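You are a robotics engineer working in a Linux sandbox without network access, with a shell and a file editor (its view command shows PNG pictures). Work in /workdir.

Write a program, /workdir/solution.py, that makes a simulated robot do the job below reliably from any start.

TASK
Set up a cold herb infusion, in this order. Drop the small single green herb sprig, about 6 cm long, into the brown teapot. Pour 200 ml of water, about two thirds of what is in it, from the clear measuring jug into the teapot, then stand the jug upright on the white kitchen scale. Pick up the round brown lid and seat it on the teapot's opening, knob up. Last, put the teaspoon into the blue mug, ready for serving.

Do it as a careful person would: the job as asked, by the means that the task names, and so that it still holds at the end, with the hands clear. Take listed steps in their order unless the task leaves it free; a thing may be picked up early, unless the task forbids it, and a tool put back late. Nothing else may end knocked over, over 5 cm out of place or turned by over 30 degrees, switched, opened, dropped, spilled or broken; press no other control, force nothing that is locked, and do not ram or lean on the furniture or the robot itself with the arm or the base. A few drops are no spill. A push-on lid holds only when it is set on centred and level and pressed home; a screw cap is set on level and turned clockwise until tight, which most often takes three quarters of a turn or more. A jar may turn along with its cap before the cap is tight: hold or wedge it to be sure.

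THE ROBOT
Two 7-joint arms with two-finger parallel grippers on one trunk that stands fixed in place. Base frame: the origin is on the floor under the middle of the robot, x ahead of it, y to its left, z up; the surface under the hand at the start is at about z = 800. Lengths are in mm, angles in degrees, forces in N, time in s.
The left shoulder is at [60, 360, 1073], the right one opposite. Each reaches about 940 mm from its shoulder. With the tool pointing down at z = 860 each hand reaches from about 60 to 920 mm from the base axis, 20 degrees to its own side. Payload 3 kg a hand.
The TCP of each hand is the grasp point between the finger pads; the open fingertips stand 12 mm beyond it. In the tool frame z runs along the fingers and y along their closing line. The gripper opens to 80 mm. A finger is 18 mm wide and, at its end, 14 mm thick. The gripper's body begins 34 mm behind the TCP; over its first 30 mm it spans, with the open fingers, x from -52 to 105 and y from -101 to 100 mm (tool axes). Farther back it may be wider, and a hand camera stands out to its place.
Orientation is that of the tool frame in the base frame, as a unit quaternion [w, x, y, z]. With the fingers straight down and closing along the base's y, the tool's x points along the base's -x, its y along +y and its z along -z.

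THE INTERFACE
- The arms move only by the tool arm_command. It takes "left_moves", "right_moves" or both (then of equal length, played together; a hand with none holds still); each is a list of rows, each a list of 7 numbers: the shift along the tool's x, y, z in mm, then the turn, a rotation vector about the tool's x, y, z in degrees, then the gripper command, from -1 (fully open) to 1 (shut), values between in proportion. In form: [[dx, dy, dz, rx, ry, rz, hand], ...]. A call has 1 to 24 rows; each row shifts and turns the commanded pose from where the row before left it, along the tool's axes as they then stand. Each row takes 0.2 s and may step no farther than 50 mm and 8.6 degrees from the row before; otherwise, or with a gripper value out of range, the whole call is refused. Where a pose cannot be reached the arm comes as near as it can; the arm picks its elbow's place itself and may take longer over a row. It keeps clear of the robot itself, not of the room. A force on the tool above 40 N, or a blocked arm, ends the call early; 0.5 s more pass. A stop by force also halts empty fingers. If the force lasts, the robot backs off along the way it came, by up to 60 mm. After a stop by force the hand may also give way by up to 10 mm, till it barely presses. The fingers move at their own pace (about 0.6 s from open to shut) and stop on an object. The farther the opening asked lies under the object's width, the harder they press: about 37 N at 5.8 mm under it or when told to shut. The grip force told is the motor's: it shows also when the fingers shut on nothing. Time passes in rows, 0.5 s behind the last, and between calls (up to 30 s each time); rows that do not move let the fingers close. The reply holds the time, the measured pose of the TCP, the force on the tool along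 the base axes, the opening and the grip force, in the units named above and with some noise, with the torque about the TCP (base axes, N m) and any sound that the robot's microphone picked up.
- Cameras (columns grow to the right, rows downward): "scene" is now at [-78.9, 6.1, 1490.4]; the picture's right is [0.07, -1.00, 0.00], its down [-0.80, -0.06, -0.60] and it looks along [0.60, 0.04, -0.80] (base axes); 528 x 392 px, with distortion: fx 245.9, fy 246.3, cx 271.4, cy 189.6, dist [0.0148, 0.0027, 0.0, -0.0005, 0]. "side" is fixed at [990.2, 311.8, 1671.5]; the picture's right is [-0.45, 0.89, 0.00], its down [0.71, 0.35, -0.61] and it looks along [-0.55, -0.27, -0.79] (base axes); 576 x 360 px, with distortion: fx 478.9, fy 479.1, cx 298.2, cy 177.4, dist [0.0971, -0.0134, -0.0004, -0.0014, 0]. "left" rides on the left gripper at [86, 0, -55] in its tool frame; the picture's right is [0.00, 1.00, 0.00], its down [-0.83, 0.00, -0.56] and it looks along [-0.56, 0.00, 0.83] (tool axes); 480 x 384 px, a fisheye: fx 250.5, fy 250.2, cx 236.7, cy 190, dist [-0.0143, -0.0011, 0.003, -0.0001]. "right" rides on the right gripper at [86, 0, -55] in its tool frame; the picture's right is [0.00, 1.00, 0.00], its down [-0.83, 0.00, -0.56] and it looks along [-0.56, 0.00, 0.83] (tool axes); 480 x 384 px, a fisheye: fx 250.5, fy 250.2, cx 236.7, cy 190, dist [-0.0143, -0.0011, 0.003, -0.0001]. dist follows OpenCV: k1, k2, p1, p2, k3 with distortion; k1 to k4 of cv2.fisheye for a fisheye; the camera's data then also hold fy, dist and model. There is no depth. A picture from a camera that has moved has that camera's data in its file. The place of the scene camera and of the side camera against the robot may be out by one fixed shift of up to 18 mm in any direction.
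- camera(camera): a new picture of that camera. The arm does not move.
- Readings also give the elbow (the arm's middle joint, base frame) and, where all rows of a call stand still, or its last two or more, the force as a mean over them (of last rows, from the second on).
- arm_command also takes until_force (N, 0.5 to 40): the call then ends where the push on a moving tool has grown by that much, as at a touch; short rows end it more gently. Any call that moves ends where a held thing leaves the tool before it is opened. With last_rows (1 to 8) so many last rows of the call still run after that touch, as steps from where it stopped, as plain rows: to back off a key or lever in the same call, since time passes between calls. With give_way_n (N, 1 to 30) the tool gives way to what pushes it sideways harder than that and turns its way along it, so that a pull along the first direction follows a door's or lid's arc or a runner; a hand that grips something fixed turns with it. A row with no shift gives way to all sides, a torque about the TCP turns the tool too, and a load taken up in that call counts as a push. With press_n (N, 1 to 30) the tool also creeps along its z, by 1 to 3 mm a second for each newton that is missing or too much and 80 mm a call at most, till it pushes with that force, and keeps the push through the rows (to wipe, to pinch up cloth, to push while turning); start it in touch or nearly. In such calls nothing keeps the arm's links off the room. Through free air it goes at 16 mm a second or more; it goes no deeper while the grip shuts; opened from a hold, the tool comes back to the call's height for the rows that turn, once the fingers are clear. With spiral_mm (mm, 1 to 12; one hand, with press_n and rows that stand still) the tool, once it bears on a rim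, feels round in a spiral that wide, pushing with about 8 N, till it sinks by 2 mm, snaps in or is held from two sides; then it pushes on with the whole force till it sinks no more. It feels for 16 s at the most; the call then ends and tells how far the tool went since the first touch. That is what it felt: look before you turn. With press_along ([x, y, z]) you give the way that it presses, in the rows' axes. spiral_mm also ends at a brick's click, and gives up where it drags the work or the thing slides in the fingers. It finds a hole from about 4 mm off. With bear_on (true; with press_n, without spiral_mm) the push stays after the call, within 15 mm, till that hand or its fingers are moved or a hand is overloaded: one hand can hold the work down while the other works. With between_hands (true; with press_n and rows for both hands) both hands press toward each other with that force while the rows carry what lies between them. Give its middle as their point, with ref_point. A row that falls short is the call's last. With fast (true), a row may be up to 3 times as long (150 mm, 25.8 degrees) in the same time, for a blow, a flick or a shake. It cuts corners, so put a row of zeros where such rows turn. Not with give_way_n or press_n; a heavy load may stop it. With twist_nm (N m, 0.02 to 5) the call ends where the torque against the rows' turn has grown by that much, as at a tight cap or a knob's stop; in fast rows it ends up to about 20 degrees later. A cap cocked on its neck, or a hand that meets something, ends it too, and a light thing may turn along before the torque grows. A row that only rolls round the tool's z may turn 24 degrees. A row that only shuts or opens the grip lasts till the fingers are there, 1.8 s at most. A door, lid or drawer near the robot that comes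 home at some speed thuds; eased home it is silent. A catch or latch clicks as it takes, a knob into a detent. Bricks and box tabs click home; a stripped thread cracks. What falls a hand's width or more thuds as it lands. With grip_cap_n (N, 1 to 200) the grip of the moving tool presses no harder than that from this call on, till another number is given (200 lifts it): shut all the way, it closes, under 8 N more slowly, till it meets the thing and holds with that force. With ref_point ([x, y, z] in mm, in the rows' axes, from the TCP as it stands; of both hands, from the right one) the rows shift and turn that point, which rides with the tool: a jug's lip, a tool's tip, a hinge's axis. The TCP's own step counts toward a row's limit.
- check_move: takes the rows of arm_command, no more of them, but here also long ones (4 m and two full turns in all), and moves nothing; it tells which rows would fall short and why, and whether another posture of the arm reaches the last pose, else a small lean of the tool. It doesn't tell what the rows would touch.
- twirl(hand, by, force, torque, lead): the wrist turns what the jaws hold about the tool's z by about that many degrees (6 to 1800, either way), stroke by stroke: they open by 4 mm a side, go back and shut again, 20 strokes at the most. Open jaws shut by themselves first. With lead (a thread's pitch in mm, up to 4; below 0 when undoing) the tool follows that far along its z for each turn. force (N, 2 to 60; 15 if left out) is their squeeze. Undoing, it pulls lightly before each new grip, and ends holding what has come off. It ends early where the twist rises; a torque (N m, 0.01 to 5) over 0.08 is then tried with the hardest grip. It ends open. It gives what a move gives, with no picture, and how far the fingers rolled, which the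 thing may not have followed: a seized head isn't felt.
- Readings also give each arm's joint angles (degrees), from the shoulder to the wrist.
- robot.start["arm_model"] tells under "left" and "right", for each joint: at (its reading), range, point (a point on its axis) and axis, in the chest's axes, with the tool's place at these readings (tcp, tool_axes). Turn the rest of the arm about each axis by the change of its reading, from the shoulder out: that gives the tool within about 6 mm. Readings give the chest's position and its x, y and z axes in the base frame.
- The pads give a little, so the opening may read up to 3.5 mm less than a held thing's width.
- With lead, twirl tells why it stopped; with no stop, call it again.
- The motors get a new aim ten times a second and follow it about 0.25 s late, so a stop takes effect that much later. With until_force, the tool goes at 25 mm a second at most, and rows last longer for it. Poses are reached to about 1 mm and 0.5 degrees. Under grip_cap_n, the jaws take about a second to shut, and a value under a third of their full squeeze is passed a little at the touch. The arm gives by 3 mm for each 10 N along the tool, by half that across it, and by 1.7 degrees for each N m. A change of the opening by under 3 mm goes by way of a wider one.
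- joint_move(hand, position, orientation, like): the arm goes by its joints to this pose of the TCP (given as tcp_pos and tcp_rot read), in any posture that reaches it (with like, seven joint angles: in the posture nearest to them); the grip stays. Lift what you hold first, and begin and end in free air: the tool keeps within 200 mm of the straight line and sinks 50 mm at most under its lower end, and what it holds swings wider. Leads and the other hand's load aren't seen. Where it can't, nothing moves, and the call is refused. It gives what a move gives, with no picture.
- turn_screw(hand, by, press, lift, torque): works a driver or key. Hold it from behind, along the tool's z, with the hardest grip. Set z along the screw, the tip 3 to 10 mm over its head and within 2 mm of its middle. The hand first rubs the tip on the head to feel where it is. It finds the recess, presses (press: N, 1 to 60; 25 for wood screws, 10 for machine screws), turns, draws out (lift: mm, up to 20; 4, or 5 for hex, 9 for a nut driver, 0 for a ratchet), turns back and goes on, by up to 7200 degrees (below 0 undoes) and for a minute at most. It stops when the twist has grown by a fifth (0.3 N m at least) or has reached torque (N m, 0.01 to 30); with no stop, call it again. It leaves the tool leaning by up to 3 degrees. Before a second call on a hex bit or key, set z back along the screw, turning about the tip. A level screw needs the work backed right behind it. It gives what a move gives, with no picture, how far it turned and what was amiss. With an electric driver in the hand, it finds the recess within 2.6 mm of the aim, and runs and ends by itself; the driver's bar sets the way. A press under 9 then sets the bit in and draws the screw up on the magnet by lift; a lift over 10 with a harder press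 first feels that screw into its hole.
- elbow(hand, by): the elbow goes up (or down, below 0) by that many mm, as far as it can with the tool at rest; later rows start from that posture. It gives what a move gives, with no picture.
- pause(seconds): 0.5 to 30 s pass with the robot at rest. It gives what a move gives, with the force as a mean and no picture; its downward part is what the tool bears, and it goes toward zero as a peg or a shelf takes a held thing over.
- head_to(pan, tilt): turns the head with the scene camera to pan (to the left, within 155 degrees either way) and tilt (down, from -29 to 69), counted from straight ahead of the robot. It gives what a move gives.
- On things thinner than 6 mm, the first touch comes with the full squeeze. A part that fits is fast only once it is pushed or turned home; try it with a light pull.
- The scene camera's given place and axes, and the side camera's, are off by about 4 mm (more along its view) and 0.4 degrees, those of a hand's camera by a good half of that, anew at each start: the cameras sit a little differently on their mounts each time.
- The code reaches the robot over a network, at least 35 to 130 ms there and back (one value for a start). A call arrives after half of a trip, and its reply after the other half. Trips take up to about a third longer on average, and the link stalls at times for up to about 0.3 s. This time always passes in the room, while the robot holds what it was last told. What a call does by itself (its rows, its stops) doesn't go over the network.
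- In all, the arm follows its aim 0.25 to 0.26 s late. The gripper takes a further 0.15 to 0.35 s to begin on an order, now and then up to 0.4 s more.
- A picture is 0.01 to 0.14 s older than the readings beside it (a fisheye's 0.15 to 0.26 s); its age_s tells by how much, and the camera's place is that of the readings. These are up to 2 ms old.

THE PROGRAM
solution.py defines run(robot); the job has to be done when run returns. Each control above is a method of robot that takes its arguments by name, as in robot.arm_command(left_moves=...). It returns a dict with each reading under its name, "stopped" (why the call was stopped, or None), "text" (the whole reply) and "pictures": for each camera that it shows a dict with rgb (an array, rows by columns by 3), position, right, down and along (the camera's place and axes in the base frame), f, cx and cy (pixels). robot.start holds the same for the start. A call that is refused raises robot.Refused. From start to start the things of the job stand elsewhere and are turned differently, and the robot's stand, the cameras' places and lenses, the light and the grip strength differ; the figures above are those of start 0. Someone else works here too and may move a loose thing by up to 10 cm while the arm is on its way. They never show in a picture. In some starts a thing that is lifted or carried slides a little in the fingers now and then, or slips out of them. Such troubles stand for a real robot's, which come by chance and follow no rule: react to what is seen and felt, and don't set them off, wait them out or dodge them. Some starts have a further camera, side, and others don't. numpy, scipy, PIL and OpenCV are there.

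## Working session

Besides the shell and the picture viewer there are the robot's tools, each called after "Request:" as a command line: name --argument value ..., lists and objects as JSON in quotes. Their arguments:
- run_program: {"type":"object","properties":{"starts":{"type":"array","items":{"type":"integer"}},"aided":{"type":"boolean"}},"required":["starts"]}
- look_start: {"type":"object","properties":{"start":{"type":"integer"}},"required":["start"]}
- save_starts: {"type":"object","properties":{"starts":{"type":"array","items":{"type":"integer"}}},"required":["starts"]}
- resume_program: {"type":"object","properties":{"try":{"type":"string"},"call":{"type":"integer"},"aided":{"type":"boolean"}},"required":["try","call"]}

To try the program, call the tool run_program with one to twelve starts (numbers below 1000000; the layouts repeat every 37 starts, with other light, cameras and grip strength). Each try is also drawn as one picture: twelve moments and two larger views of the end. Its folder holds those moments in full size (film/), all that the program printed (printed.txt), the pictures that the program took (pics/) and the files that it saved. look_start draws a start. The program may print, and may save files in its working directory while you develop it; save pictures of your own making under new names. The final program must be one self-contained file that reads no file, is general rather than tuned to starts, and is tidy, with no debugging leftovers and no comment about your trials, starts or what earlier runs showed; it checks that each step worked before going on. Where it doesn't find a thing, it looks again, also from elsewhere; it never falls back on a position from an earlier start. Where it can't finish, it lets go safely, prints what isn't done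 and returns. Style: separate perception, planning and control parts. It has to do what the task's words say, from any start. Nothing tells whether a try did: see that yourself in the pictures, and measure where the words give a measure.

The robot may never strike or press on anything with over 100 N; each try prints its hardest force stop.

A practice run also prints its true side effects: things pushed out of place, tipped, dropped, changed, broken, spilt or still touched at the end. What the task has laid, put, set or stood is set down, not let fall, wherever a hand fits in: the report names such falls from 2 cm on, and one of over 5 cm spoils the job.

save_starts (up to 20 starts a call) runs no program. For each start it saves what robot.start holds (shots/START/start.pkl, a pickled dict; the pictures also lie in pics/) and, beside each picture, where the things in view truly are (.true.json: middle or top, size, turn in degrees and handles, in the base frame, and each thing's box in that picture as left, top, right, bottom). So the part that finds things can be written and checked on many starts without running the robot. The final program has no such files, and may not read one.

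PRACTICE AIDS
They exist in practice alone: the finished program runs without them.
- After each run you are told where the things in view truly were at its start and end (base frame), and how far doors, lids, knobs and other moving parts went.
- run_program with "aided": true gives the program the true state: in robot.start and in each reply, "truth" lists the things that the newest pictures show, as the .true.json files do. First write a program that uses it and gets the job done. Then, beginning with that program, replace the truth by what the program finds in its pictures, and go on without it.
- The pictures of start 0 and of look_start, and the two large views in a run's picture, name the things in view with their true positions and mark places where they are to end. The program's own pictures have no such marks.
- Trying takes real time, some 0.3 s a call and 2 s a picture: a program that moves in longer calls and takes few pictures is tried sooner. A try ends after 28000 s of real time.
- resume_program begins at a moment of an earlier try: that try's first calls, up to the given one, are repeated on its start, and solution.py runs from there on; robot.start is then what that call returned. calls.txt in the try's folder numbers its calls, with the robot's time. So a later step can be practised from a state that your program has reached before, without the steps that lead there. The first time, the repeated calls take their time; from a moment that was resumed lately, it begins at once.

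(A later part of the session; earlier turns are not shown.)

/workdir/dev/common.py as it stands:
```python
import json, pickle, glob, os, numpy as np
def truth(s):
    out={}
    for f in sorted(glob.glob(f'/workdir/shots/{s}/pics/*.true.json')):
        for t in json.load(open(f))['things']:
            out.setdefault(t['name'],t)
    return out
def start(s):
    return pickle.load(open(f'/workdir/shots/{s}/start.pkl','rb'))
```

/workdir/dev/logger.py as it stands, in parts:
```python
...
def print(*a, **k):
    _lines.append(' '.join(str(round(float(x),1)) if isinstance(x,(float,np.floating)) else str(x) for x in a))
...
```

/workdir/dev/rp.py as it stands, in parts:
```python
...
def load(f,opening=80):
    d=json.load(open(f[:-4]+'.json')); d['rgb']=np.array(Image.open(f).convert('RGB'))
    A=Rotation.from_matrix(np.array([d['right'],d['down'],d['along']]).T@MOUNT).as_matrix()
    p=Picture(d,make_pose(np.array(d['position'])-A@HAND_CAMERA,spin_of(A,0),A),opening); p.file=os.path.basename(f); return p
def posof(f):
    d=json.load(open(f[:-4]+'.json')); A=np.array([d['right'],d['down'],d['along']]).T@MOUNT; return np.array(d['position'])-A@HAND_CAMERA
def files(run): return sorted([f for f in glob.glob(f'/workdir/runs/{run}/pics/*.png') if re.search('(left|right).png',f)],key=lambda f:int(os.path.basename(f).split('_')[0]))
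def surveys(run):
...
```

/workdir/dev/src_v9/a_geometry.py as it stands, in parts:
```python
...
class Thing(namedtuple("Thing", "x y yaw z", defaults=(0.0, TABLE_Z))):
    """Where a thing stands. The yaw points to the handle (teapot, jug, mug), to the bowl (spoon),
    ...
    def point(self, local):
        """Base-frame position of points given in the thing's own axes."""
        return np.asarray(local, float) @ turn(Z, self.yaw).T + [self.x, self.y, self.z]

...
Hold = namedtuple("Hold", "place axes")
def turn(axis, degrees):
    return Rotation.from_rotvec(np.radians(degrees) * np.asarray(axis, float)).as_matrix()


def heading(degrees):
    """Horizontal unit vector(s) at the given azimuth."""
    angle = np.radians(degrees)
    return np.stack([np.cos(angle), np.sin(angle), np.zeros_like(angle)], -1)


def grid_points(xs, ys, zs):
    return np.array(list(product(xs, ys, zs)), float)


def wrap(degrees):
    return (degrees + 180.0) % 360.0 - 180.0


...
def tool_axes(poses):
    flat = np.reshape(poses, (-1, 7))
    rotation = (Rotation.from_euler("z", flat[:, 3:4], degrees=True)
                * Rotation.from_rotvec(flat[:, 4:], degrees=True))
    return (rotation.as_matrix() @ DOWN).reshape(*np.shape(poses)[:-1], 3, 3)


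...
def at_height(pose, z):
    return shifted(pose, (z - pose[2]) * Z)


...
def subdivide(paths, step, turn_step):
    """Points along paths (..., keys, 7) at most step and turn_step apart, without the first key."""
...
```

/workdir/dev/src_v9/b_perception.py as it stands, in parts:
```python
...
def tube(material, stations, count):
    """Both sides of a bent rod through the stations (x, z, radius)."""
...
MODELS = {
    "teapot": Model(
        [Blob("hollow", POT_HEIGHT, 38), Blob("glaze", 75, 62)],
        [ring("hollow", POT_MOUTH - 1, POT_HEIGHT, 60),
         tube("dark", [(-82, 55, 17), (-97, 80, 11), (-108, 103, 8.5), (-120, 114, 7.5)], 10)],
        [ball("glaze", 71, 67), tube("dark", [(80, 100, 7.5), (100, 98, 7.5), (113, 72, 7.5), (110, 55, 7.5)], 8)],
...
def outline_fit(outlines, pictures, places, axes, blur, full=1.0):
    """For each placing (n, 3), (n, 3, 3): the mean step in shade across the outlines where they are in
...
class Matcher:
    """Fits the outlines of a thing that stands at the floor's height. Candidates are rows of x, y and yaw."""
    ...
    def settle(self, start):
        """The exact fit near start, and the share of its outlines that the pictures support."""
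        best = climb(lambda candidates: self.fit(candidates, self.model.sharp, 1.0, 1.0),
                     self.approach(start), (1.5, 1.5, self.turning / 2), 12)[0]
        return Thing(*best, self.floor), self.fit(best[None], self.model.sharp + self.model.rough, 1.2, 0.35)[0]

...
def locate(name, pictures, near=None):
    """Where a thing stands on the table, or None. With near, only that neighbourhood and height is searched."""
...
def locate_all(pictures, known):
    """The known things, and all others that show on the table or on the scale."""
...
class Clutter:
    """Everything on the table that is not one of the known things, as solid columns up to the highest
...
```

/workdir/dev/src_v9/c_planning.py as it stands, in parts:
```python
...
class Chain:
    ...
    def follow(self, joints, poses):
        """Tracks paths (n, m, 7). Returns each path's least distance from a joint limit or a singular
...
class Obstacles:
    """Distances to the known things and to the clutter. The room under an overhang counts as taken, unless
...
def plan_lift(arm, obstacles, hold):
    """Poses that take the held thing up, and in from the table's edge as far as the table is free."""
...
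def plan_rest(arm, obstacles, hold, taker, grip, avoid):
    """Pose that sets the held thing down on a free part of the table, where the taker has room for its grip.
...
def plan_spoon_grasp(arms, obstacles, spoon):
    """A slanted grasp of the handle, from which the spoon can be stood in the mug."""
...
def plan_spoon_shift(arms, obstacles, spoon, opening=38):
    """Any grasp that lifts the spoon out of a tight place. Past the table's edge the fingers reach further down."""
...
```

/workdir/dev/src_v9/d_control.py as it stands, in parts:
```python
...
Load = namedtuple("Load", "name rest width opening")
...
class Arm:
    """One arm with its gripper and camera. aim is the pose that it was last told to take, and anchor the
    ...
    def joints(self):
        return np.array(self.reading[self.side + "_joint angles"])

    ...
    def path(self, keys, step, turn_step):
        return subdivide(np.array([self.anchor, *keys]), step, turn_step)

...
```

```bash
cd /workdir/dev; cat > q9.py <<'EOF'
exec(open('rp.py').read())
def F(run,n): return next(f for f in files(run) if os.path.basename(f).startswith('%03d'%n))
for run,a,b,t in(('046_start228',332,336,(609,-123,-116)),('046_start228',372,376,(609,-123,-116)),('046_start228',286,290,(609,-123,-116)),('046_start237',270,275,(652,-307,-88)),('046_start237',311,315,(652,-307,-88))):
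    s=locate('spoon',[load(F(run,a),30)],Thing(*t)); P=load(F(run,b),30); M=Matcher(MODELS['spoon'],[P],800.)
    r=M.settle(s[:3]); print(run,b,np.round(s),np.round(r[0]),round(r[1],2),'false',[round(float(M.settle((s.x+dx,s.y+dy,s.yaw))[1]),2) for dx,dy in((30,0),(-30,0),(50,20),(-50,-20),(0,45),(0,-45),(20,40),(-20,-40))])
# in-mug check
def scores(picture,mug):
    out=[]
    leans, azimuths = grid_points((24, 28, 32), np.arange(0, 360, 2), (0,))[:, :2].T
    axes = Rotation.from_euler("yz", np.column_stack([leans - 90, azimuths]), degrees=True).as_matrix()
    free=np.abs(wrap(azimuths - mug.yaw)) > 18
    for offs,rads in(((0,),(4,)),((0,),(4,2)),((-6,0,6),(4,2))):
        out.append(max(outline_fit([tube("steel", [(45, 0, r), (66, 0, r)], 10)],[picture],mug.point((0,0,66))+12.5*heading(azimuths)+o*heading(azimuths+90),axes,1.2,.35)[free].max() for o in offs for r in rads))
    return out
pos,neg=[],[]
for d in sorted(glob.glob('../runs/046_*')+glob.glob('../runs/04[01]_*')):
    run=os.path.basename(d)
    if run[-3:] in('221','226','227'): continue
    Fs=files(run); mug=locate('mug',[load(f) for f in surveys(run)[0][4::2]])
    for f in Fs[-30:]:
        z=posof(f)[2]
        if 'right' in f and np.hypot(*(posof(f)[:2]-mug[:2]))<120 and 1045<z<1090:
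            P=load(f,70 if z>1065 else 6); m=locate('mug',[P],mug)
            if m: (pos if z>1065 else neg).append(scores(P,m))
            if z>1065 and (not m or pos[-1][0]<.55): print(run,f[-13:],m and np.round(pos[-1],2))
print(len(pos),np.sort(pos,0)[:4].T.round(2)); print(len(neg),np.sort(neg,0)[-4:].T.round(2))
EOF
time python3 q9.py
```

```text
046_start228 336 [ 618. -108. -119.  800.] [ 618. -111. -118.  800.] 0.45 false [0.04, 0.02, 0.01, 0.03, 0.01, 0.02, 0.27, 0.35]
046_start228 376 [ 614. -106. -118.  800.] [ 617. -109. -117.  800.] 0.46 false [0.01, 0.02, 0.0, 0.03, 0.01, 0.17, 0.06, 0.3]
046_start228 290 [ 609. -124. -116.  800.] [ 610. -125. -117.  800.] 0.87 false [0.02, 0.02, 0.03, 0.02, 0.03, 0.02, 0.43, 0.33]
046_start237 275 [ 656. -308.  -88.  800.] [ 658. -305.  -91.  800.] 0.35 false [0.0, 0.0, 0.05, 0.1, 0.2, 0.3, 0.01, 0.0]
046_start237 315 [ 656. -308.  -88.  800.] [ 655. -308.  -88.  800.] 0.88 false [0.02, 0.0, 0.02, 0.13, 0.47, 0.38, 0.02, 0.04]
040_start217 488_right.png [0.48 0.53 0.61]Traceback (most recent call last):
  File "/workdir/dev/q9.py", line 22, in <module>
    if 'right' in f and np.hypot(*(posof(f)[:2]-mug[:2]))<120 and 1045<z<1090:
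                                                ~~~^^^^
TypeError: 'NoneType' object is not subscriptable

real	0m14.536s
user	0m13.674s
sys	0m0.104s
```

```bash
cd /workdir/dev; cat > q10.py <<'EOF'
exec(open('rp.py').read())
from common import start
run='046_start228'; S=surveys(run); Ps=[load(f) for f in S[5]]
known=locate_all([load(f) for f in S[0][::2]],{}); k={n:known[n] for n in('teapot','scale')}; k['jug']=Thing(530,450,-134,818); k['lid']=k['teapot']._replace(z=909)
T=locate_all(Ps[::2],k); C=Clutter(Ps,T); print({n:np.round(t).tolist() for n,t in T.items()},C.table_edge)
R=type('R',(),dict(start=start(6)))(); arms=[Arm(R,s) for s in('left','right')]
def go(a,*keys):
    m,_,j=a.chain.follow(a.joints,subdivide(np.array([[a.aim,*keys]]),30,10)); a.aim=keys[-1]; a.reading=dict(a.reading); a.reading[a.side+'_joint angles']=j[0]; print(np.round(keys[-1]),m.round(),j[0].round(),'elbow',_[0,-1,3].round(),'wrist',_[0,-1,5].round())
for a in arms: a.aim=a.home; a.reading=dict(a.reading); a.reading[a.side+'_joint angles']=a.home_joints
O=Obstacles({n:t for n,t in T.items() if n!='spoon'},C); sp=T['spoon']
for a in arms:
    g=plan_spoon_shift([a],O,sp); print(a.side,np.round(g.way[-1]),g[3:])
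g=plan_spoon_grasp(arms[1:],O,sp); print(np.round(g.way[-1]),g[3:])
a=arms[0]; g=plan_spoon_shift([a],O,sp); go(a,*g.way); back=turn(Z,-sp.yaw); hold=Hold(back@(a.aim[:3]-sp.point((0,0,0))),back@tool_axes(a.aim)); a.load=Load('spoon',a.aim,5,30)
go(a,g.way[2]); go(a,*plan_lift(a,O,hold)); r=plan_rest(a,O,hold,arms[1],spoon_grip,None); go(a,at_height(r,1040)); go(a,r); print(a.chain.limits.T)
EOF
python3 q10.py; sed -n '325,360p' ../runs/046_start228/calls.txt | cut -c1-30 | paste - - - -
```

```text
{'teapot': [645.0, 52.0, -1.0, 800.0], 'jug': [530, 450, -134, 818], 'lid': [645.0, 52.0, -1.0, 909.0], 'mug': [448.0, -174.0, 33.0, 800.0], 'scale': [507.0, 451.0, -0.0, 800.0], 'spoon': [615.0, -104.0, 242.0, 800.0]} 372.58255
left [623. -88. 814.  62.   0.   0.   0.] (np.float64(1.7785086690439582), np.float64(12.429084461453101), np.float64(16.47600555419922), np.False_)
right [623. -88. 814.  62.   0.   0.   0.] (np.float64(1.8439786232008486), np.float64(42.27439988376818), np.float64(16.47600555419922), np.False_)
325 533.7 s arm_command	326 541.3 s arm_command	327 545.1 s arm_command	328 546.2 s pause
329 546.2 s camera	330 550.7 s arm_command	331 555.7 s arm_command	332 556.8 s pause
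333 556.8 s camera	334 559.4 s arm_command	335 563.4 s arm_command	336 565.7 s arm_command
337 567.3 s arm_command	338 569.1 s arm_command	339 571.5 s arm_command	340 575.9 s arm_command
341 577.0 s pause	342 578.1 s pause	343 579.1 s pause	344 580.6 s joint_move
345 581.4 s arm_command	346 582.5 s pause	347 583.5 s pause	348 584.6 s pause
349 587.4 s arm_command	350 591.8 s arm_command	351 593.6 s arm_command	352 596.8 s arm_command
353 597.9 s arm_command	354 598.9 s pause	355 600.0 s pause	356 601.1 s pause
357 604.4 s joint_move	358 605.8 s arm_command	359 606.9 s pause	360 607.0 s cameraTraceback (most recent call last):
  File "/workdir/dev/q10.py", line 13, in <module>
    g=plan_spoon_grasp(arms[1:],O,sp); print(np.round(g.way[-1]),g[3:])
                                                      ^^^^^
AttributeError: 'NoneType' object has no attribute 'way'
```

```bash
cd /workdir; cp dev/final_v9.py solution.py; wc -l solution.py dev/src/*; diff -r dev/src dev/src_v9 && echo same; ls; ls dev; cat dev/build.sh
```

```text
  2074 solution.py
   139 dev/src/a_geometry.py
   558 dev/src/b_perception.py
   645 dev/src/c_planning.py
   732 dev/src/d_control.py
  4148 total
same
__pycache__
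dev
pics
runs
shots
solution.py
start0
aided_stub.py
build.sh
cam.py
chk.py
cl.pkl
common.py
data.py
ds.py
e1.py
e2.py
e3.py
e4.py
e5.py
e6.py
e7.py
e8.py
ed.py
exp.sh
exp_cm.py
exp_flick.py
exp_hook.py
exp_slip.py
exp_sprig.py
exp_tight.py
exp_tip.py
exp_two.py
exp_water.py
f1.py
f10.py
f11.py
f12.py
f13.py
f14.py
f2.py
f3.py
f4.py
f5.py
f6.py
f7.py
f8.py
f9.py
final_v6.py
final_v7b.py
final_v8.py
final_v9.py
fs.py
g1.py
g2.py
g3.py
g4.py
g5.py
g6.py
g7.py
h1.py
h2.py
h3.py
h4.py
j1.py
j2.py
j3.py
j4.py
k1.py
k2.py
kin0.py
lib0.py
logger.py
m1.py
m2.py
mem.py
mock.py
mv.py
only_sprig.py
plan_test.py
pr.py
pt.py
pt2.py
q1.py
q10.py
q2.py
q3.py
q4.py
q5.py
q6.py
q7.py
q8.py
q9.py
resume_build.py
rp.py
s1.py
s2.py
s3.py
sheet.py
slip.py
sp.py
src
src_v1
src_v2
src_v3
src_v4
src_v5
src_v6
src_v7a
src_v7b
src_v8
src_v9
t5.py
t6.py
t7.py
tr.py
v.png
v2.png
x0.py
x1.py
x2.py
x3.py
x4.py
#!/bin/bash
cd /workdir/dev
case $1 in
 aided) cat src/a_geometry.py aided_stub.py src/c_planning.py src/d_control.py logger.py > ../solution.py;;
 dev) cat src/a_geometry.py src/b_perception.py src/c_planning.py src/d_control.py logger.py > ../solution.py;;
 final) cat src/a_geometry.py src/b_perception.py src/c_planning.py src/d_control.py > ../solution.py;;
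esac
python3 -m py_compile ../solution.py && wc -l ../solution.py
```

```bash
cd /workdir/dev; cat src/a_geometry.py; sed -n 1,330p src/b_perception.py
```

```text
"""Sets up a cold herb infusion: sprig, water, lid, spoon.

The file has four parts: geometry (poses and the shapes of the things), perception (finding the
things in the hand cameras' pictures), planning (grasps and paths that are in reach and clear) and
control (moving the arms and checking each step). Lengths are in mm, angles in degrees.
"""
from collections import namedtuple
from functools import lru_cache
from itertools import product

import cv2
import numpy as np
from scipy import ndimage
from scipy.spatial.transform import Rotation

# ======================================================================================
# Geometry
# ======================================================================================

TABLE_Z = 800.0
Y, Z = np.eye(3)[1:]
DOWN = np.diag([-1.0, 1.0, -1.0])       # tool axes with the fingers pointing straight down
HAND_CAMERA = np.array([86.0, 0.0, -55.0])
FINGERTIP = 12.0

# Shapes of the things; heights count from the surface that they stand on.
POT_HEIGHT, POT_MOUTH = 119.0, 39.0
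JUG_HEIGHT, JUG_RIM, JUG_FOOT, JUG_WALL_SLOPE = 145.0, 58.5, 48.0, 4.0
JUG_FULL_LEVEL, JUG_POURED_LEVEL = 43.0, 19.0
JUG_LIP = np.array([-72.0, 0.0, 142.0])  # jug axes: x towards the handle, z up
LID_RADIUS, LID_EDGE_HEIGHT, LID_HEIGHT = 42.5, 12.0, 40.0
LID_SEAT_HEIGHT = 109.5                  # of the lid's underside when it sits on the teapot
MUG_HEIGHT, MUG_RADIUS, MUG_FLOOR = 95.0, 39.0, 6.0
SCALE_HEIGHT, SCALE_ALONG, SCALE_ACROSS = 18.0, (-110.0, 110.0), (-85.0, 85.0)
PAN_MIDDLE, DISPLAY_MIDDLE = (22.0, 0.0, SCALE_HEIGHT), (-84.0, 0.0, SCALE_HEIGHT)
SPOON_TIP, SPOON_BOWL = 70.0, 46.0       # from the spoon's middle to either end, and to the bowl's middle
# Along the spoon: distance from its middle, half width and height.
SPOON_PROFILE = np.array([(-68, 2.5, 2.5), (-62, 4.3, 2), (-50, 4, 2), (-30, 3.3, 5), (0, 2.2, 10), (20, 2, 13),
                          (25, 5, 12), (31, 10.5, 11), (40, 14, 10), (50, 14.3, 9), (60, 11.5, 8), (67, 6.5, 7),
                          (70, 1, 6.5)])

# Each thing as upright cylinders: offset along its yaw, offset across, radius, height and, for a part that
# overhangs, the height of its underside.
BULK = {
    "teapot": [(0, 0, 70, 85, 22), (0, 0, 60, 108), (0, 0, 47, 119), (-78, 0, 18, 70, 30),
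               (-100, 0, 14, 100, 45), (-119, 0, 11, 119, 85), (80, 0, 11, 102), (98, 0, 11, 102),
               (113, 0, 11, 92)],
    "jug": [(0, 0, 60, 145), (-58, 0, 15, 145), (70, 0, 13, 139), (88, 0, 14, 136)],
    "lid": [(0, 0, 43, 22), (0, 0, 11, 40)],
    "mug": [(0, 0, 39, 95), (48, 0, 10, 88), (66, 0, 11, 82)],
    "scale": [(a, b, 52, 19) for a in (-65, 0, 65) for b in (-40, 40)],
    "sprig": [(-15, 0, 16, 12), (15, 0, 16, 12)],
    "spoon": [(a, 0, 9, 14) for a in range(-64, 30, 15)] + [(38, 0, 16, 12), (55, 0, 16, 12)],
}


class Thing(namedtuple("Thing", "x y yaw z", defaults=(0.0, TABLE_Z))):
    """Where a thing stands. The yaw points to the handle (teapot, jug, mug), to the bowl (spoon),
    along the stem (sprig) or away from the display (scale)."""

    def point(self, local):
        """Base-frame position of points given in the thing's own axes."""
        return np.asarray(local, float) @ turn(Z, self.yaw).T + [self.x, self.y, self.z]

    def distance_to(self, other):
        return float(np.hypot(self.x - other.x, self.y - other.y))


# How a hand holds a thing: the tool's place and axes in the thing's own axes.
Hold = namedtuple("Hold", "place axes")


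def turn(axis, degrees):
    return Rotation.from_rotvec(np.radians(degrees) * np.asarray(axis, float)).as_matrix()


def heading(degrees):
    """Horizontal unit vector(s) at the given azimuth."""
    angle = np.radians(degrees)
    return np.stack([np.cos(angle), np.sin(angle), np.zeros_like(angle)], -1)


def grid_points(xs, ys, zs):
    return np.array(list(product(xs, ys, zs)), float)


def wrap(degrees):
    return (degrees + 180.0) % 360.0 - 180.0


# A pose is a vector of 7: the TCP's position, a spin about the vertical that is not wrapped (so that
# a path knows which way round the wrist goes) and a lean from straight down as a rotation vector.
# Poses are interpolated linearly.

def make_pose(position, spin, axes=None):
    if axes is None:
        return np.array([*position, spin, 0.0, 0.0, 0.0])
    lean = Rotation.from_matrix(turn(Z, -spin) @ axes @ DOWN).as_rotvec(degrees=True)
    return np.array([*position, spin, *lean])


def tool_axes(poses):
    flat = np.reshape(poses, (-1, 7))
    rotation = (Rotation.from_euler("z", flat[:, 3:4], degrees=True)
                * Rotation.from_rotvec(flat[:, 4:], degrees=True))
    return (rotation.as_matrix() @ DOWN).reshape(*np.shape(poses)[:-1], 3, 3)


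def spin_of(axes, near):
    """The spin, within half a turn of near, that leaves the least lean for these tool axes."""
    spin = np.degrees(np.arctan2(-axes[1, 0] - axes[0, 1], axes[1, 1] - axes[0, 0]))
    return near + wrap(spin - near)


def shifted(pose, shift):
    return pose + np.r_[shift, np.zeros(4)]


def at_height(pose, z):
    return shifted(pose, (z - pose[2]) * Z)


def backed_off(pose, distance):
    return shifted(pose, -distance * tool_axes(pose)[:, 2])


def subdivide(paths, step, turn_step):
    """Points along paths (..., keys, 7) at most step and turn_step apart, without the first key."""
    parts = []
    for k in range(paths.shape[-2] - 1):
        start = paths[..., k:k + 1, :]
        change = paths[..., k + 1:k + 2, :] - start
        shift = np.linalg.norm(change[..., :3], axis=-1).max()
        swing = (np.abs(change[..., 3]) + np.linalg.norm(change[..., 4:], axis=-1)).max()
        count = int(max(1, np.ceil(shift / step), np.ceil(swing / turn_step)))
        parts.append(start + change * (np.arange(1, count + 1) / count)[:, None])
    return np.concatenate(parts, axis=-2)


# ======================================================================================
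# Perception
# ======================================================================================

WORK_AREA = (290.0, 800.0, -560.0, 560.0)       # x and y range in which things are looked for
FINGER_PARTS = [((0, 12), (14, 12), (17, -8), (0, -8)), ((6, -6), (17, -4), (31, -24), (31, -38), (12, -38))]


def ramp(values, none, full):
    return np.clip((values - none) / (full - none), 0, 1)


# How much a pixel looks like each material, from its brightness and its red and blue against green,
# all as logarithms and counted from those of the table's wood.
MATERIALS = {
    "wood": lambda light, red, blue: ramp(np.hypot(red, blue - red), 0.4, 0.15) * ramp(light, -1.2, -0.7),
    "dark": lambda light, red, blue: ramp(light, -0.15, -0.9) * ramp(blue, 0.9, 0.6),
    "glaze": lambda light, red, blue: ramp(red, 0.04, 0.26) * ramp(light, -0.1, -0.5) * ramp(light, -2.5, -1.3),
    "hollow": lambda light, red, blue: np.maximum(ramp(light, -1.1, -2.4),
                                                  ramp(red, 0.15, -0.2) * ramp(light, -0.1, -0.5)),
    "glass": lambda light, red, blue: ramp(blue - red, -0.1, 0.7) * 2.5,
    "water": lambda light, red, blue: (ramp(blue - red, 0.1, 0.35) * ramp(blue - red, 0.8, 0.6)
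                                       * ramp(light, -0.7, -0.4)),
    "tint": lambda light, red, blue: -red,
    "pale": lambda light, red, blue: ramp(blue - red, 0.1, 0.65),
    "blue": lambda light, red, blue: ramp(blue - red, 0.9, 1.35),
    "white": lambda light, red, blue: ramp(blue - red, 0.25, 0.7) * ramp(light, -0.2, 0.3),
    "green": lambda light, red, blue: ramp(red, -0.06, -0.22) * ramp(blue, 0.3, 0.05) * ramp(light, 0.05, -0.25),
    "steel": lambda light, red, blue: np.minimum(1, ramp(blue - red, 0.1, 0.65)
                                                 + ramp(light, -0.15, -1.1) * ramp(red, 0.2, 0.05)),
}


class Picture:
    """A hand camera's picture. Counting its colours from the wood's takes out the light and the camera's
    colour cast. What the hand hides is NaN."""

    def __init__(self, data, pose, opening):
        self.data, self.pose, self.opening = data, pose, opening
        self.position = np.float32(data["position"])
        self.axes = np.float32([data["right"], data["down"], data["along"]])
        logs = np.log(cv2.GaussianBlur(np.float32(data["rgb"]), (0, 0), 0.6) + 6)
        colours = np.dstack([logs.mean(2), logs[..., 0] - logs[..., 1], logs[..., 2] - logs[..., 1]])
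        colours[self.hidden()] = np.nan
        self.colours = np.moveaxis(colours - self.wood_colour(colours), 2, 0)

    def project(self, points):
        seen = (np.asarray(points, np.float32) - self.position) @ self.axes.T
        off_axis = np.hypot(seen[..., 0], seen[..., 1]) + 1e-6
        angle = np.arctan2(off_axis, seen[..., 2])
        bent = angle * np.polyval(np.float32([*self.data["dist"][::-1], 1]), np.minimum(angle, 1.3) ** 2)
        focal, centre = [self.data["f"], self.data["fy"]], [self.data["cx"], self.data["cy"]]
        return seen[..., :2] * (bent / off_axis)[..., None] * np.float32(focal) + np.float32(centre)

    def sample(self, image, points):
        """The image's values where the points (n, m, 3) appear."""
        return cv2.remap(image, self.project(points), None, cv2.INTER_LINEAR, borderValue=(np.nan,) * 4)

    @lru_cache(maxsize=24)
    def shade(self, material, blur=0.0):
        image = np.float32(MATERIALS[material](*self.colours))
        if not blur:
            return image
        seen = np.isfinite(image)
        weight = cv2.GaussianBlur(np.float32(seen), (0, 0), blur)
        return cv2.GaussianBlur(np.nan_to_num(image), (0, 0), blur) / np.where(seen, weight, np.nan)

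    def from_tool(self, points):
        return self.pose[:3] + np.asarray(points, float) @ tool_axes(self.pose).T

    def hidden(self):
        rows, columns = np.indices(self.data["rgb"].shape[:2])
        mask = np.uint8(np.hypot(columns - self.data["cx"], rows - self.data["cy"]) > 260)
        edge = self.project(self.from_tool(grid_points((23,), np.linspace(-130, 130, 27), (-34,))))
        mask[rows > np.interp(columns, *edge.T)] = 1
        for side, part in product((-1, 1), FINGER_PARTS):
            corners = [(x, side * (self.opening / 2 + y), z) for x in (-10, 10) for y, z in part]
            cv2.fillConvexPoly(mask, cv2.convexHull(np.int32(self.project(self.from_tool(corners)))), 1)
        return cv2.dilate(mask, np.ones((11, 11), np.uint8)) > 0

    def wood_colour(self, colours):
        seen = self.sample(colours, area_grid(WORK_AREA, 8, TABLE_Z)).reshape(-1, 3)
        seen = seen[(seen[:, 1] > 0.1) & (seen[:, 1] < 0.55) & (seen[:, 2] < -0.3)]
        if len(seen) < 20:
            return np.full(3, np.nan, np.float32)
        return np.median(seen[seen[:, 0] >= np.percentile(seen[:, 0], 25)], axis=0)


def area_grid(area, step, z):
    """Points (x, y, 3) that cover an area at the height z."""
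    x, y = np.meshgrid(np.arange(*area[:2], step), np.arange(*area[2:], step), indexing="ij")
    return np.dstack([x, y, np.full_like(x, z)])


def area_around(thing, reach):
    return thing.x - reach, thing.x + reach, thing.y - reach, thing.y + reach


def fuse(pictures, points, values):
    """Mean of the values that the pictures give for the points; near views count most. NaN if none does."""
    weights = np.array([np.sum((points - picture.position) ** 2, axis=-1) ** -2.0 for picture in pictures])
    weights = weights * np.isfinite(values)
    return np.nansum(weights * values, 0) / np.where(weights.any(0), weights.sum(0), np.nan)


def top_view(pictures, material, points):
    """The material's shade at the points, 0 where they are out of view."""
    shades = [picture.sample(picture.shade(material), points) for picture in pictures]
    return np.nan_to_num(fuse(pictures, points, shades))


# ---- Outlines ------------------------------------------------------------------------
# A piece of outline is a row of points with tangents and radii, in the thing's own axes. The edge is seen
# at that radius from each point, square to the tangent and to the line of sight, with the material inside.

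Outline = namedtuple("Outline", "material points tangents radii")


def curve(material, points):
    """An edge that runs anticlockwise round the material, seen from above."""
    points = np.array(points, float)
    return Outline(material, (points[1:] + points[:-1]) / 2, np.diff(points, axis=0), np.zeros(len(points) - 1))


def ring(material, radius, height, count=36):
    angles = np.linspace(0, 360, count + 1)
    return curve(material, np.reshape(radius, (-1, 1)) / np.cos(np.pi / count) * heading(angles) + height * Z)


def tube(material, stations, count):
    """Both sides of a bent rod through the stations (x, z, radius)."""
    x, z, radii = (np.interp(np.linspace(0, len(stations) - 1, count), np.arange(len(stations)), column)
                   for column in np.transpose(stations))
    points = np.column_stack([x, 0 * x, z])
    tangents = np.gradient(points, axis=0)
    return Outline(material, np.vstack([points, points]), np.vstack([tangents, -tangents]), np.r_[radii, radii])


def ball(material, height, radius, count=36):
    tangents = heading(np.arange(count) * 360 / count)
    return Outline(material, np.tile(height * Z, (count, 1)), tangents, np.full(count, radius))


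def plate(material, along, across, height, count):
    """The straight parts of the sides of a level rectangle, given by its ranges."""
    corners = [(along[i], across[j], height) for i, j in ((0, 0), (1, 0), (1, 1), (0, 1), (0, 0))]
    sides = [curve(material, np.linspace(a, b, count + 3)[1:-1]) for a, b in zip(corners, corners[1:])]
    return Outline(material, *(np.concatenate([side[k] for side in sides]) for k in (1, 2, 3)))


def inverse(outline):
    return outline._replace(tangents=-outline.tangents)


JUG_RIM_RADII = np.interp(np.abs(wrap(np.linspace(0, 360, 49))), (0, 145, 165, 180), (59.5, 59.5, 64.5, 72))

# A thing shows as a blob of some material, at a height, with a radius and at a place along the thing.
Blob = namedtuple("Blob", "material height radius along", defaults=(0.0,))
# The sharp outlines place a thing exactly; the rough ones only help to tell it from other things.
Model = namedtuple("Model", "blobs sharp rough least_support yaw_step", defaults=(10.0,))


def jug_model(level):
    """The jug with its water up to this level."""
    radius = np.interp(level, (0, JUG_HEIGHT), (JUG_FOOT, JUG_RIM))
    return Model(
        [Blob("water", 0.7 * level, 48)],
        [ring("glass", JUG_RIM_RADII, JUG_HEIGHT, 48), ring("glass", radius, level),
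         tube("glass", [(66, 135, 10.5), (92, 133, 10.5)], 8), tube("glass", [(95, 125, 10.5), (95, 45, 10.5)], 5)],
        [ring("glass", JUG_FOOT, 2, 18)],
        0.4)


def spoon_model(droop):
    """The spoon with its handle hanging down by this slope, as it does over the table's edge."""
    along, half_widths, heights = SPOON_PROFILE[1:-1].T
    stations = np.column_stack([along, heights + droop * (along - SPOON_BOWL), half_widths])
    end = 2 - droop * (SPOON_TIP + SPOON_BOWL)
    return Model(
        [Blob("pale", 8, 14, SPOON_BOWL)],
        [tube("steel", stations[:5], 16), tube("pale", stations[6:], 9),
         curve("pale", [(68, -6, 6), (70, 0, 6), (68, 6, 6)]),
         curve("steel", [(-68, 2, end), (-69, 0, end), (-68, -2, end)])],
        [],
        0.6, 5.0)


MODELS = {
    "teapot": Model(
        [Blob("hollow", POT_HEIGHT, 38), Blob("glaze", 75, 62)],
        [ring("hollow", POT_MOUTH - 1, POT_HEIGHT, 60),
         tube("dark", [(-82, 55, 17), (-97, 80, 11), (-108, 103, 8.5), (-120, 114, 7.5)], 10)],
        [ball("glaze", 71, 67), tube("dark", [(80, 100, 7.5), (100, 98, 7.5), (113, 72, 7.5), (110, 55, 7.5)], 8)],
        0.4),
    "scale": Model(
        [Blob("white", SCALE_HEIGHT, 90)],
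        [plate("white", SCALE_ALONG, SCALE_ACROSS, 15, 14)],
        [inverse(plate("white", (-95, -72), (-30, 30), SCALE_HEIGHT, 3))],
        0.4),
    "jug": jug_model(JUG_FULL_LEVEL),
    "mug": Model(
        [Blob("pale", 80, 38), Blob("blue", 50, 42)],
        [ring("pale", MUG_RADIUS + 0.8, MUG_HEIGHT),
         tube("blue", [(46, 80, 6), (63, 78, 5), (72, 55, 4.5), (61, 28, 4.5)], 12)],
        [inverse(ring("blue", 36.5, MUG_HEIGHT, 18)), ring("blue", MUG_RADIUS, 3, 18)],
        0.3),
    "lid": Model(
        [Blob("glaze", 15, 40)],
        [ring(material, LID_RADIUS, LID_EDGE_HEIGHT, 30) for material in ("dark", "glaze")],
        [],
        0.5, 360.0),
    "spoon": spoon_model(0.0),
}
# How else a thing may look, and by how much that has to fit better.
OTHER_LOOKS = {"jug": (jug_model(JUG_POURED_LEVEL), 0.0), "spoon": (spoon_model(0.12), 0.12)}


def outline_fit(outlines, pictures, places, axes, blur, full=1.0):
    """For each placing (n, 3), (n, 3, 3): the mean step in shade across the outlines where they are in
    view, as a share of the full step. Outlines that are mostly out of view count for less."""
    total, count = np.zeros(len(places)), np.zeros(len(places))
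    places, axes = np.float32(places), np.float32(axes).swapaxes(1, 2)
    for material, points, tangents, radii in outlines:
        centres, tangents = np.float32(points) @ axes + places[:, None], np.float32(tangents) @ axes
        radii, steps = np.float32(radii)[:, None], []
        for picture in pictures:
            sight = centres - picture.position
            distance = np.linalg.norm(sight, axis=-1, keepdims=True)
            outward = np.cross(sight, tangents)
            outward /= np.linalg.norm(outward, axis=-1, keepdims=True) + 1e-6
            edge = radii / np.sqrt(np.maximum(1 - (radii / distance) ** 2, 0.3))
            gap = np.maximum((1 + blur) * distance / picture.data["f"], 1.3)
            inside = centres + np.where(edge > 0, np.maximum(edge - gap, 0), -gap) * outward
            shade = picture.shade(material, blur)
            step = picture.sample(shade, inside) - picture.sample(shade, centres + (edge + gap) * outward)
            steps.append(np.clip(step / full, -0.5, 1))
        steps = fuse(pictures, centres, steps)
        total += np.nansum(steps, axis=1)
        count += np.isfinite(steps).sum(axis=1)
    return total / np.maximum(count, 0.6 * sum(len(outline.radii) for outline in outlines))


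def climb(score, start, steps, rounds):
    """Pattern search for the best of score(candidates), with steps that halve when nothing is gained."""
    best, steps = np.array(start, float), np.array(steps, float)
    pattern = np.array(list(product(*[(0, -1, 1) if step else (0,) for step in steps])))
    for _ in range(rounds):
        scores = score(best + pattern * steps)
        winner = int(np.argmax(scores))
        best = best + pattern[winner] * steps
        if winner == 0:
            steps /= 2
    return best, scores[winner]


# ---- Things on the table -------------------------------------------------------------

def find_blobs(pictures, blob, area, floor, count):
    """Middles of the patches that look most like the blob and least like their surroundings."""
    step = max(2.0, blob.radius / 8)
    points = area_grid(area + 1.8 * blob.radius * np.array([-1, 1, -1, 1]), step, floor + blob.height)
    reach = np.hypot(*np.mgrid[-15:16, -15:16]) * step / blob.radius
    disc, around = reach < 1, (reach > 1.25) & (reach < 1.8)
    kernel = disc / disc.sum() - around / around.sum()
    contrast = cv2.filter2D(np.float32(top_view(pictures, blob.material, points)), -1, kernel)
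    x, y = points[..., 0], points[..., 1]
    peaks = ((contrast == ndimage.maximum_filter(contrast, 11)) & (contrast > 0.03)
             & (x > area[0]) & (x < area[1]) & (y > area[2]) & (y < area[3]))
    return points[peaks][np.argsort(-contrast[peaks])[:count], :2]


class Matcher:
    """Fits the outlines of a thing that stands at the floor's height. Candidates are rows of x, y and yaw."""

    def __init__(self, model, pictures, floor):
        self.model, self.pictures, self.floor = model, pictures, floor
        self.yaws = np.arange(0, 360, self.model.yaw_step)
        self.turning = 0.4 * self.model.yaw_step * (len(self.yaws) > 1)

    def fit(self, candidates, outlines, blur, full):
        places = np.column_stack([candidates[:, :2], np.full(len(candidates), self.floor)])
        axes = Rotation.from_euler("z", candidates[:, 2:], degrees=True).as_matrix()
        return outline_fit(outlines, self.pictures, places, axes, blur, full)

    def coarse(self, candidates):
        return self.fit(candidates, self.model.sharp + self.model.rough, 2.5, 0.5)

    def best_yaw(self, places):
        """The best candidate among places (n, yaws, 2) that go with the yaws."""
        candidates = np.column_stack([places.reshape(-1, 2), np.tile(self.yaws, len(places))])
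        return candidates[np.argmax(self.coarse(candidates))]

    def approach(self, start):
        return climb(self.coarse, start, (3, 3, self.turning), 6)[0]

    def settle(self, start):
        """The exact fit near start, and the share of its outlines that the pictures support."""
        best = climb(lambda candidates: self.fit(candidates, self.model.sharp, 1.0, 1.0),
                     self.approach(start), (1.5, 1.5, self.turning / 2), 12)[0]
        return Thing(*best, self.floor), self.fit(best[None], self.model.sharp + self.model.rough, 1.2, 0.35)[0]

    def search(self, area):
        starts = []
        for blob in self.model.blobs:
            shifts = blob.radius / 5 * grid_points((-1, 0, 1), (-1, 0, 1), (0,))[:, None]
            for middle in find_blobs(self.pictures, blob, area, self.floor, int(np.clip(160 / blob.radius, 3, 10))):
                places = middle + (shifts - blob.along * heading(self.yaws))[..., :2]
                starts.append(self.approach(self.best_yaw(places)))
        if not starts:
            return None, 0.0
        best = np.array(starts)[np.argsort(-self.coarse(np.array(starts)))[:3]]
        fits = [self.settle(start) for start in best]
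        fits.append(self.settle(self.best_yaw(np.tile(best[0, :2], (1, len(self.yaws), 1)))))
        return max(fits, key=lambda fit: fit[1])

    def find(self, area, near):
        """Like search, but a thing that is still near its last place keeps about its yaw, even if its handle
        is out of view."""
        thing, support = self.search(area)
        if near:
            tracked, its_support = self.settle(near[:3])
            if thing is None or its_support + 0.1 > support or tracked.distance_to(thing) < 8:
                return tracked, its_support
        return thing, support


def find_sprig(pictures, area, floor):
    """The green patch that has the sprig's size and lies by itself."""
    for middle in find_blobs(pictures, Blob("green", 6, 26), area, floor, 4):
        points = area_grid(area_around(Thing(*middle), 70), 1.0, floor + 6)
```

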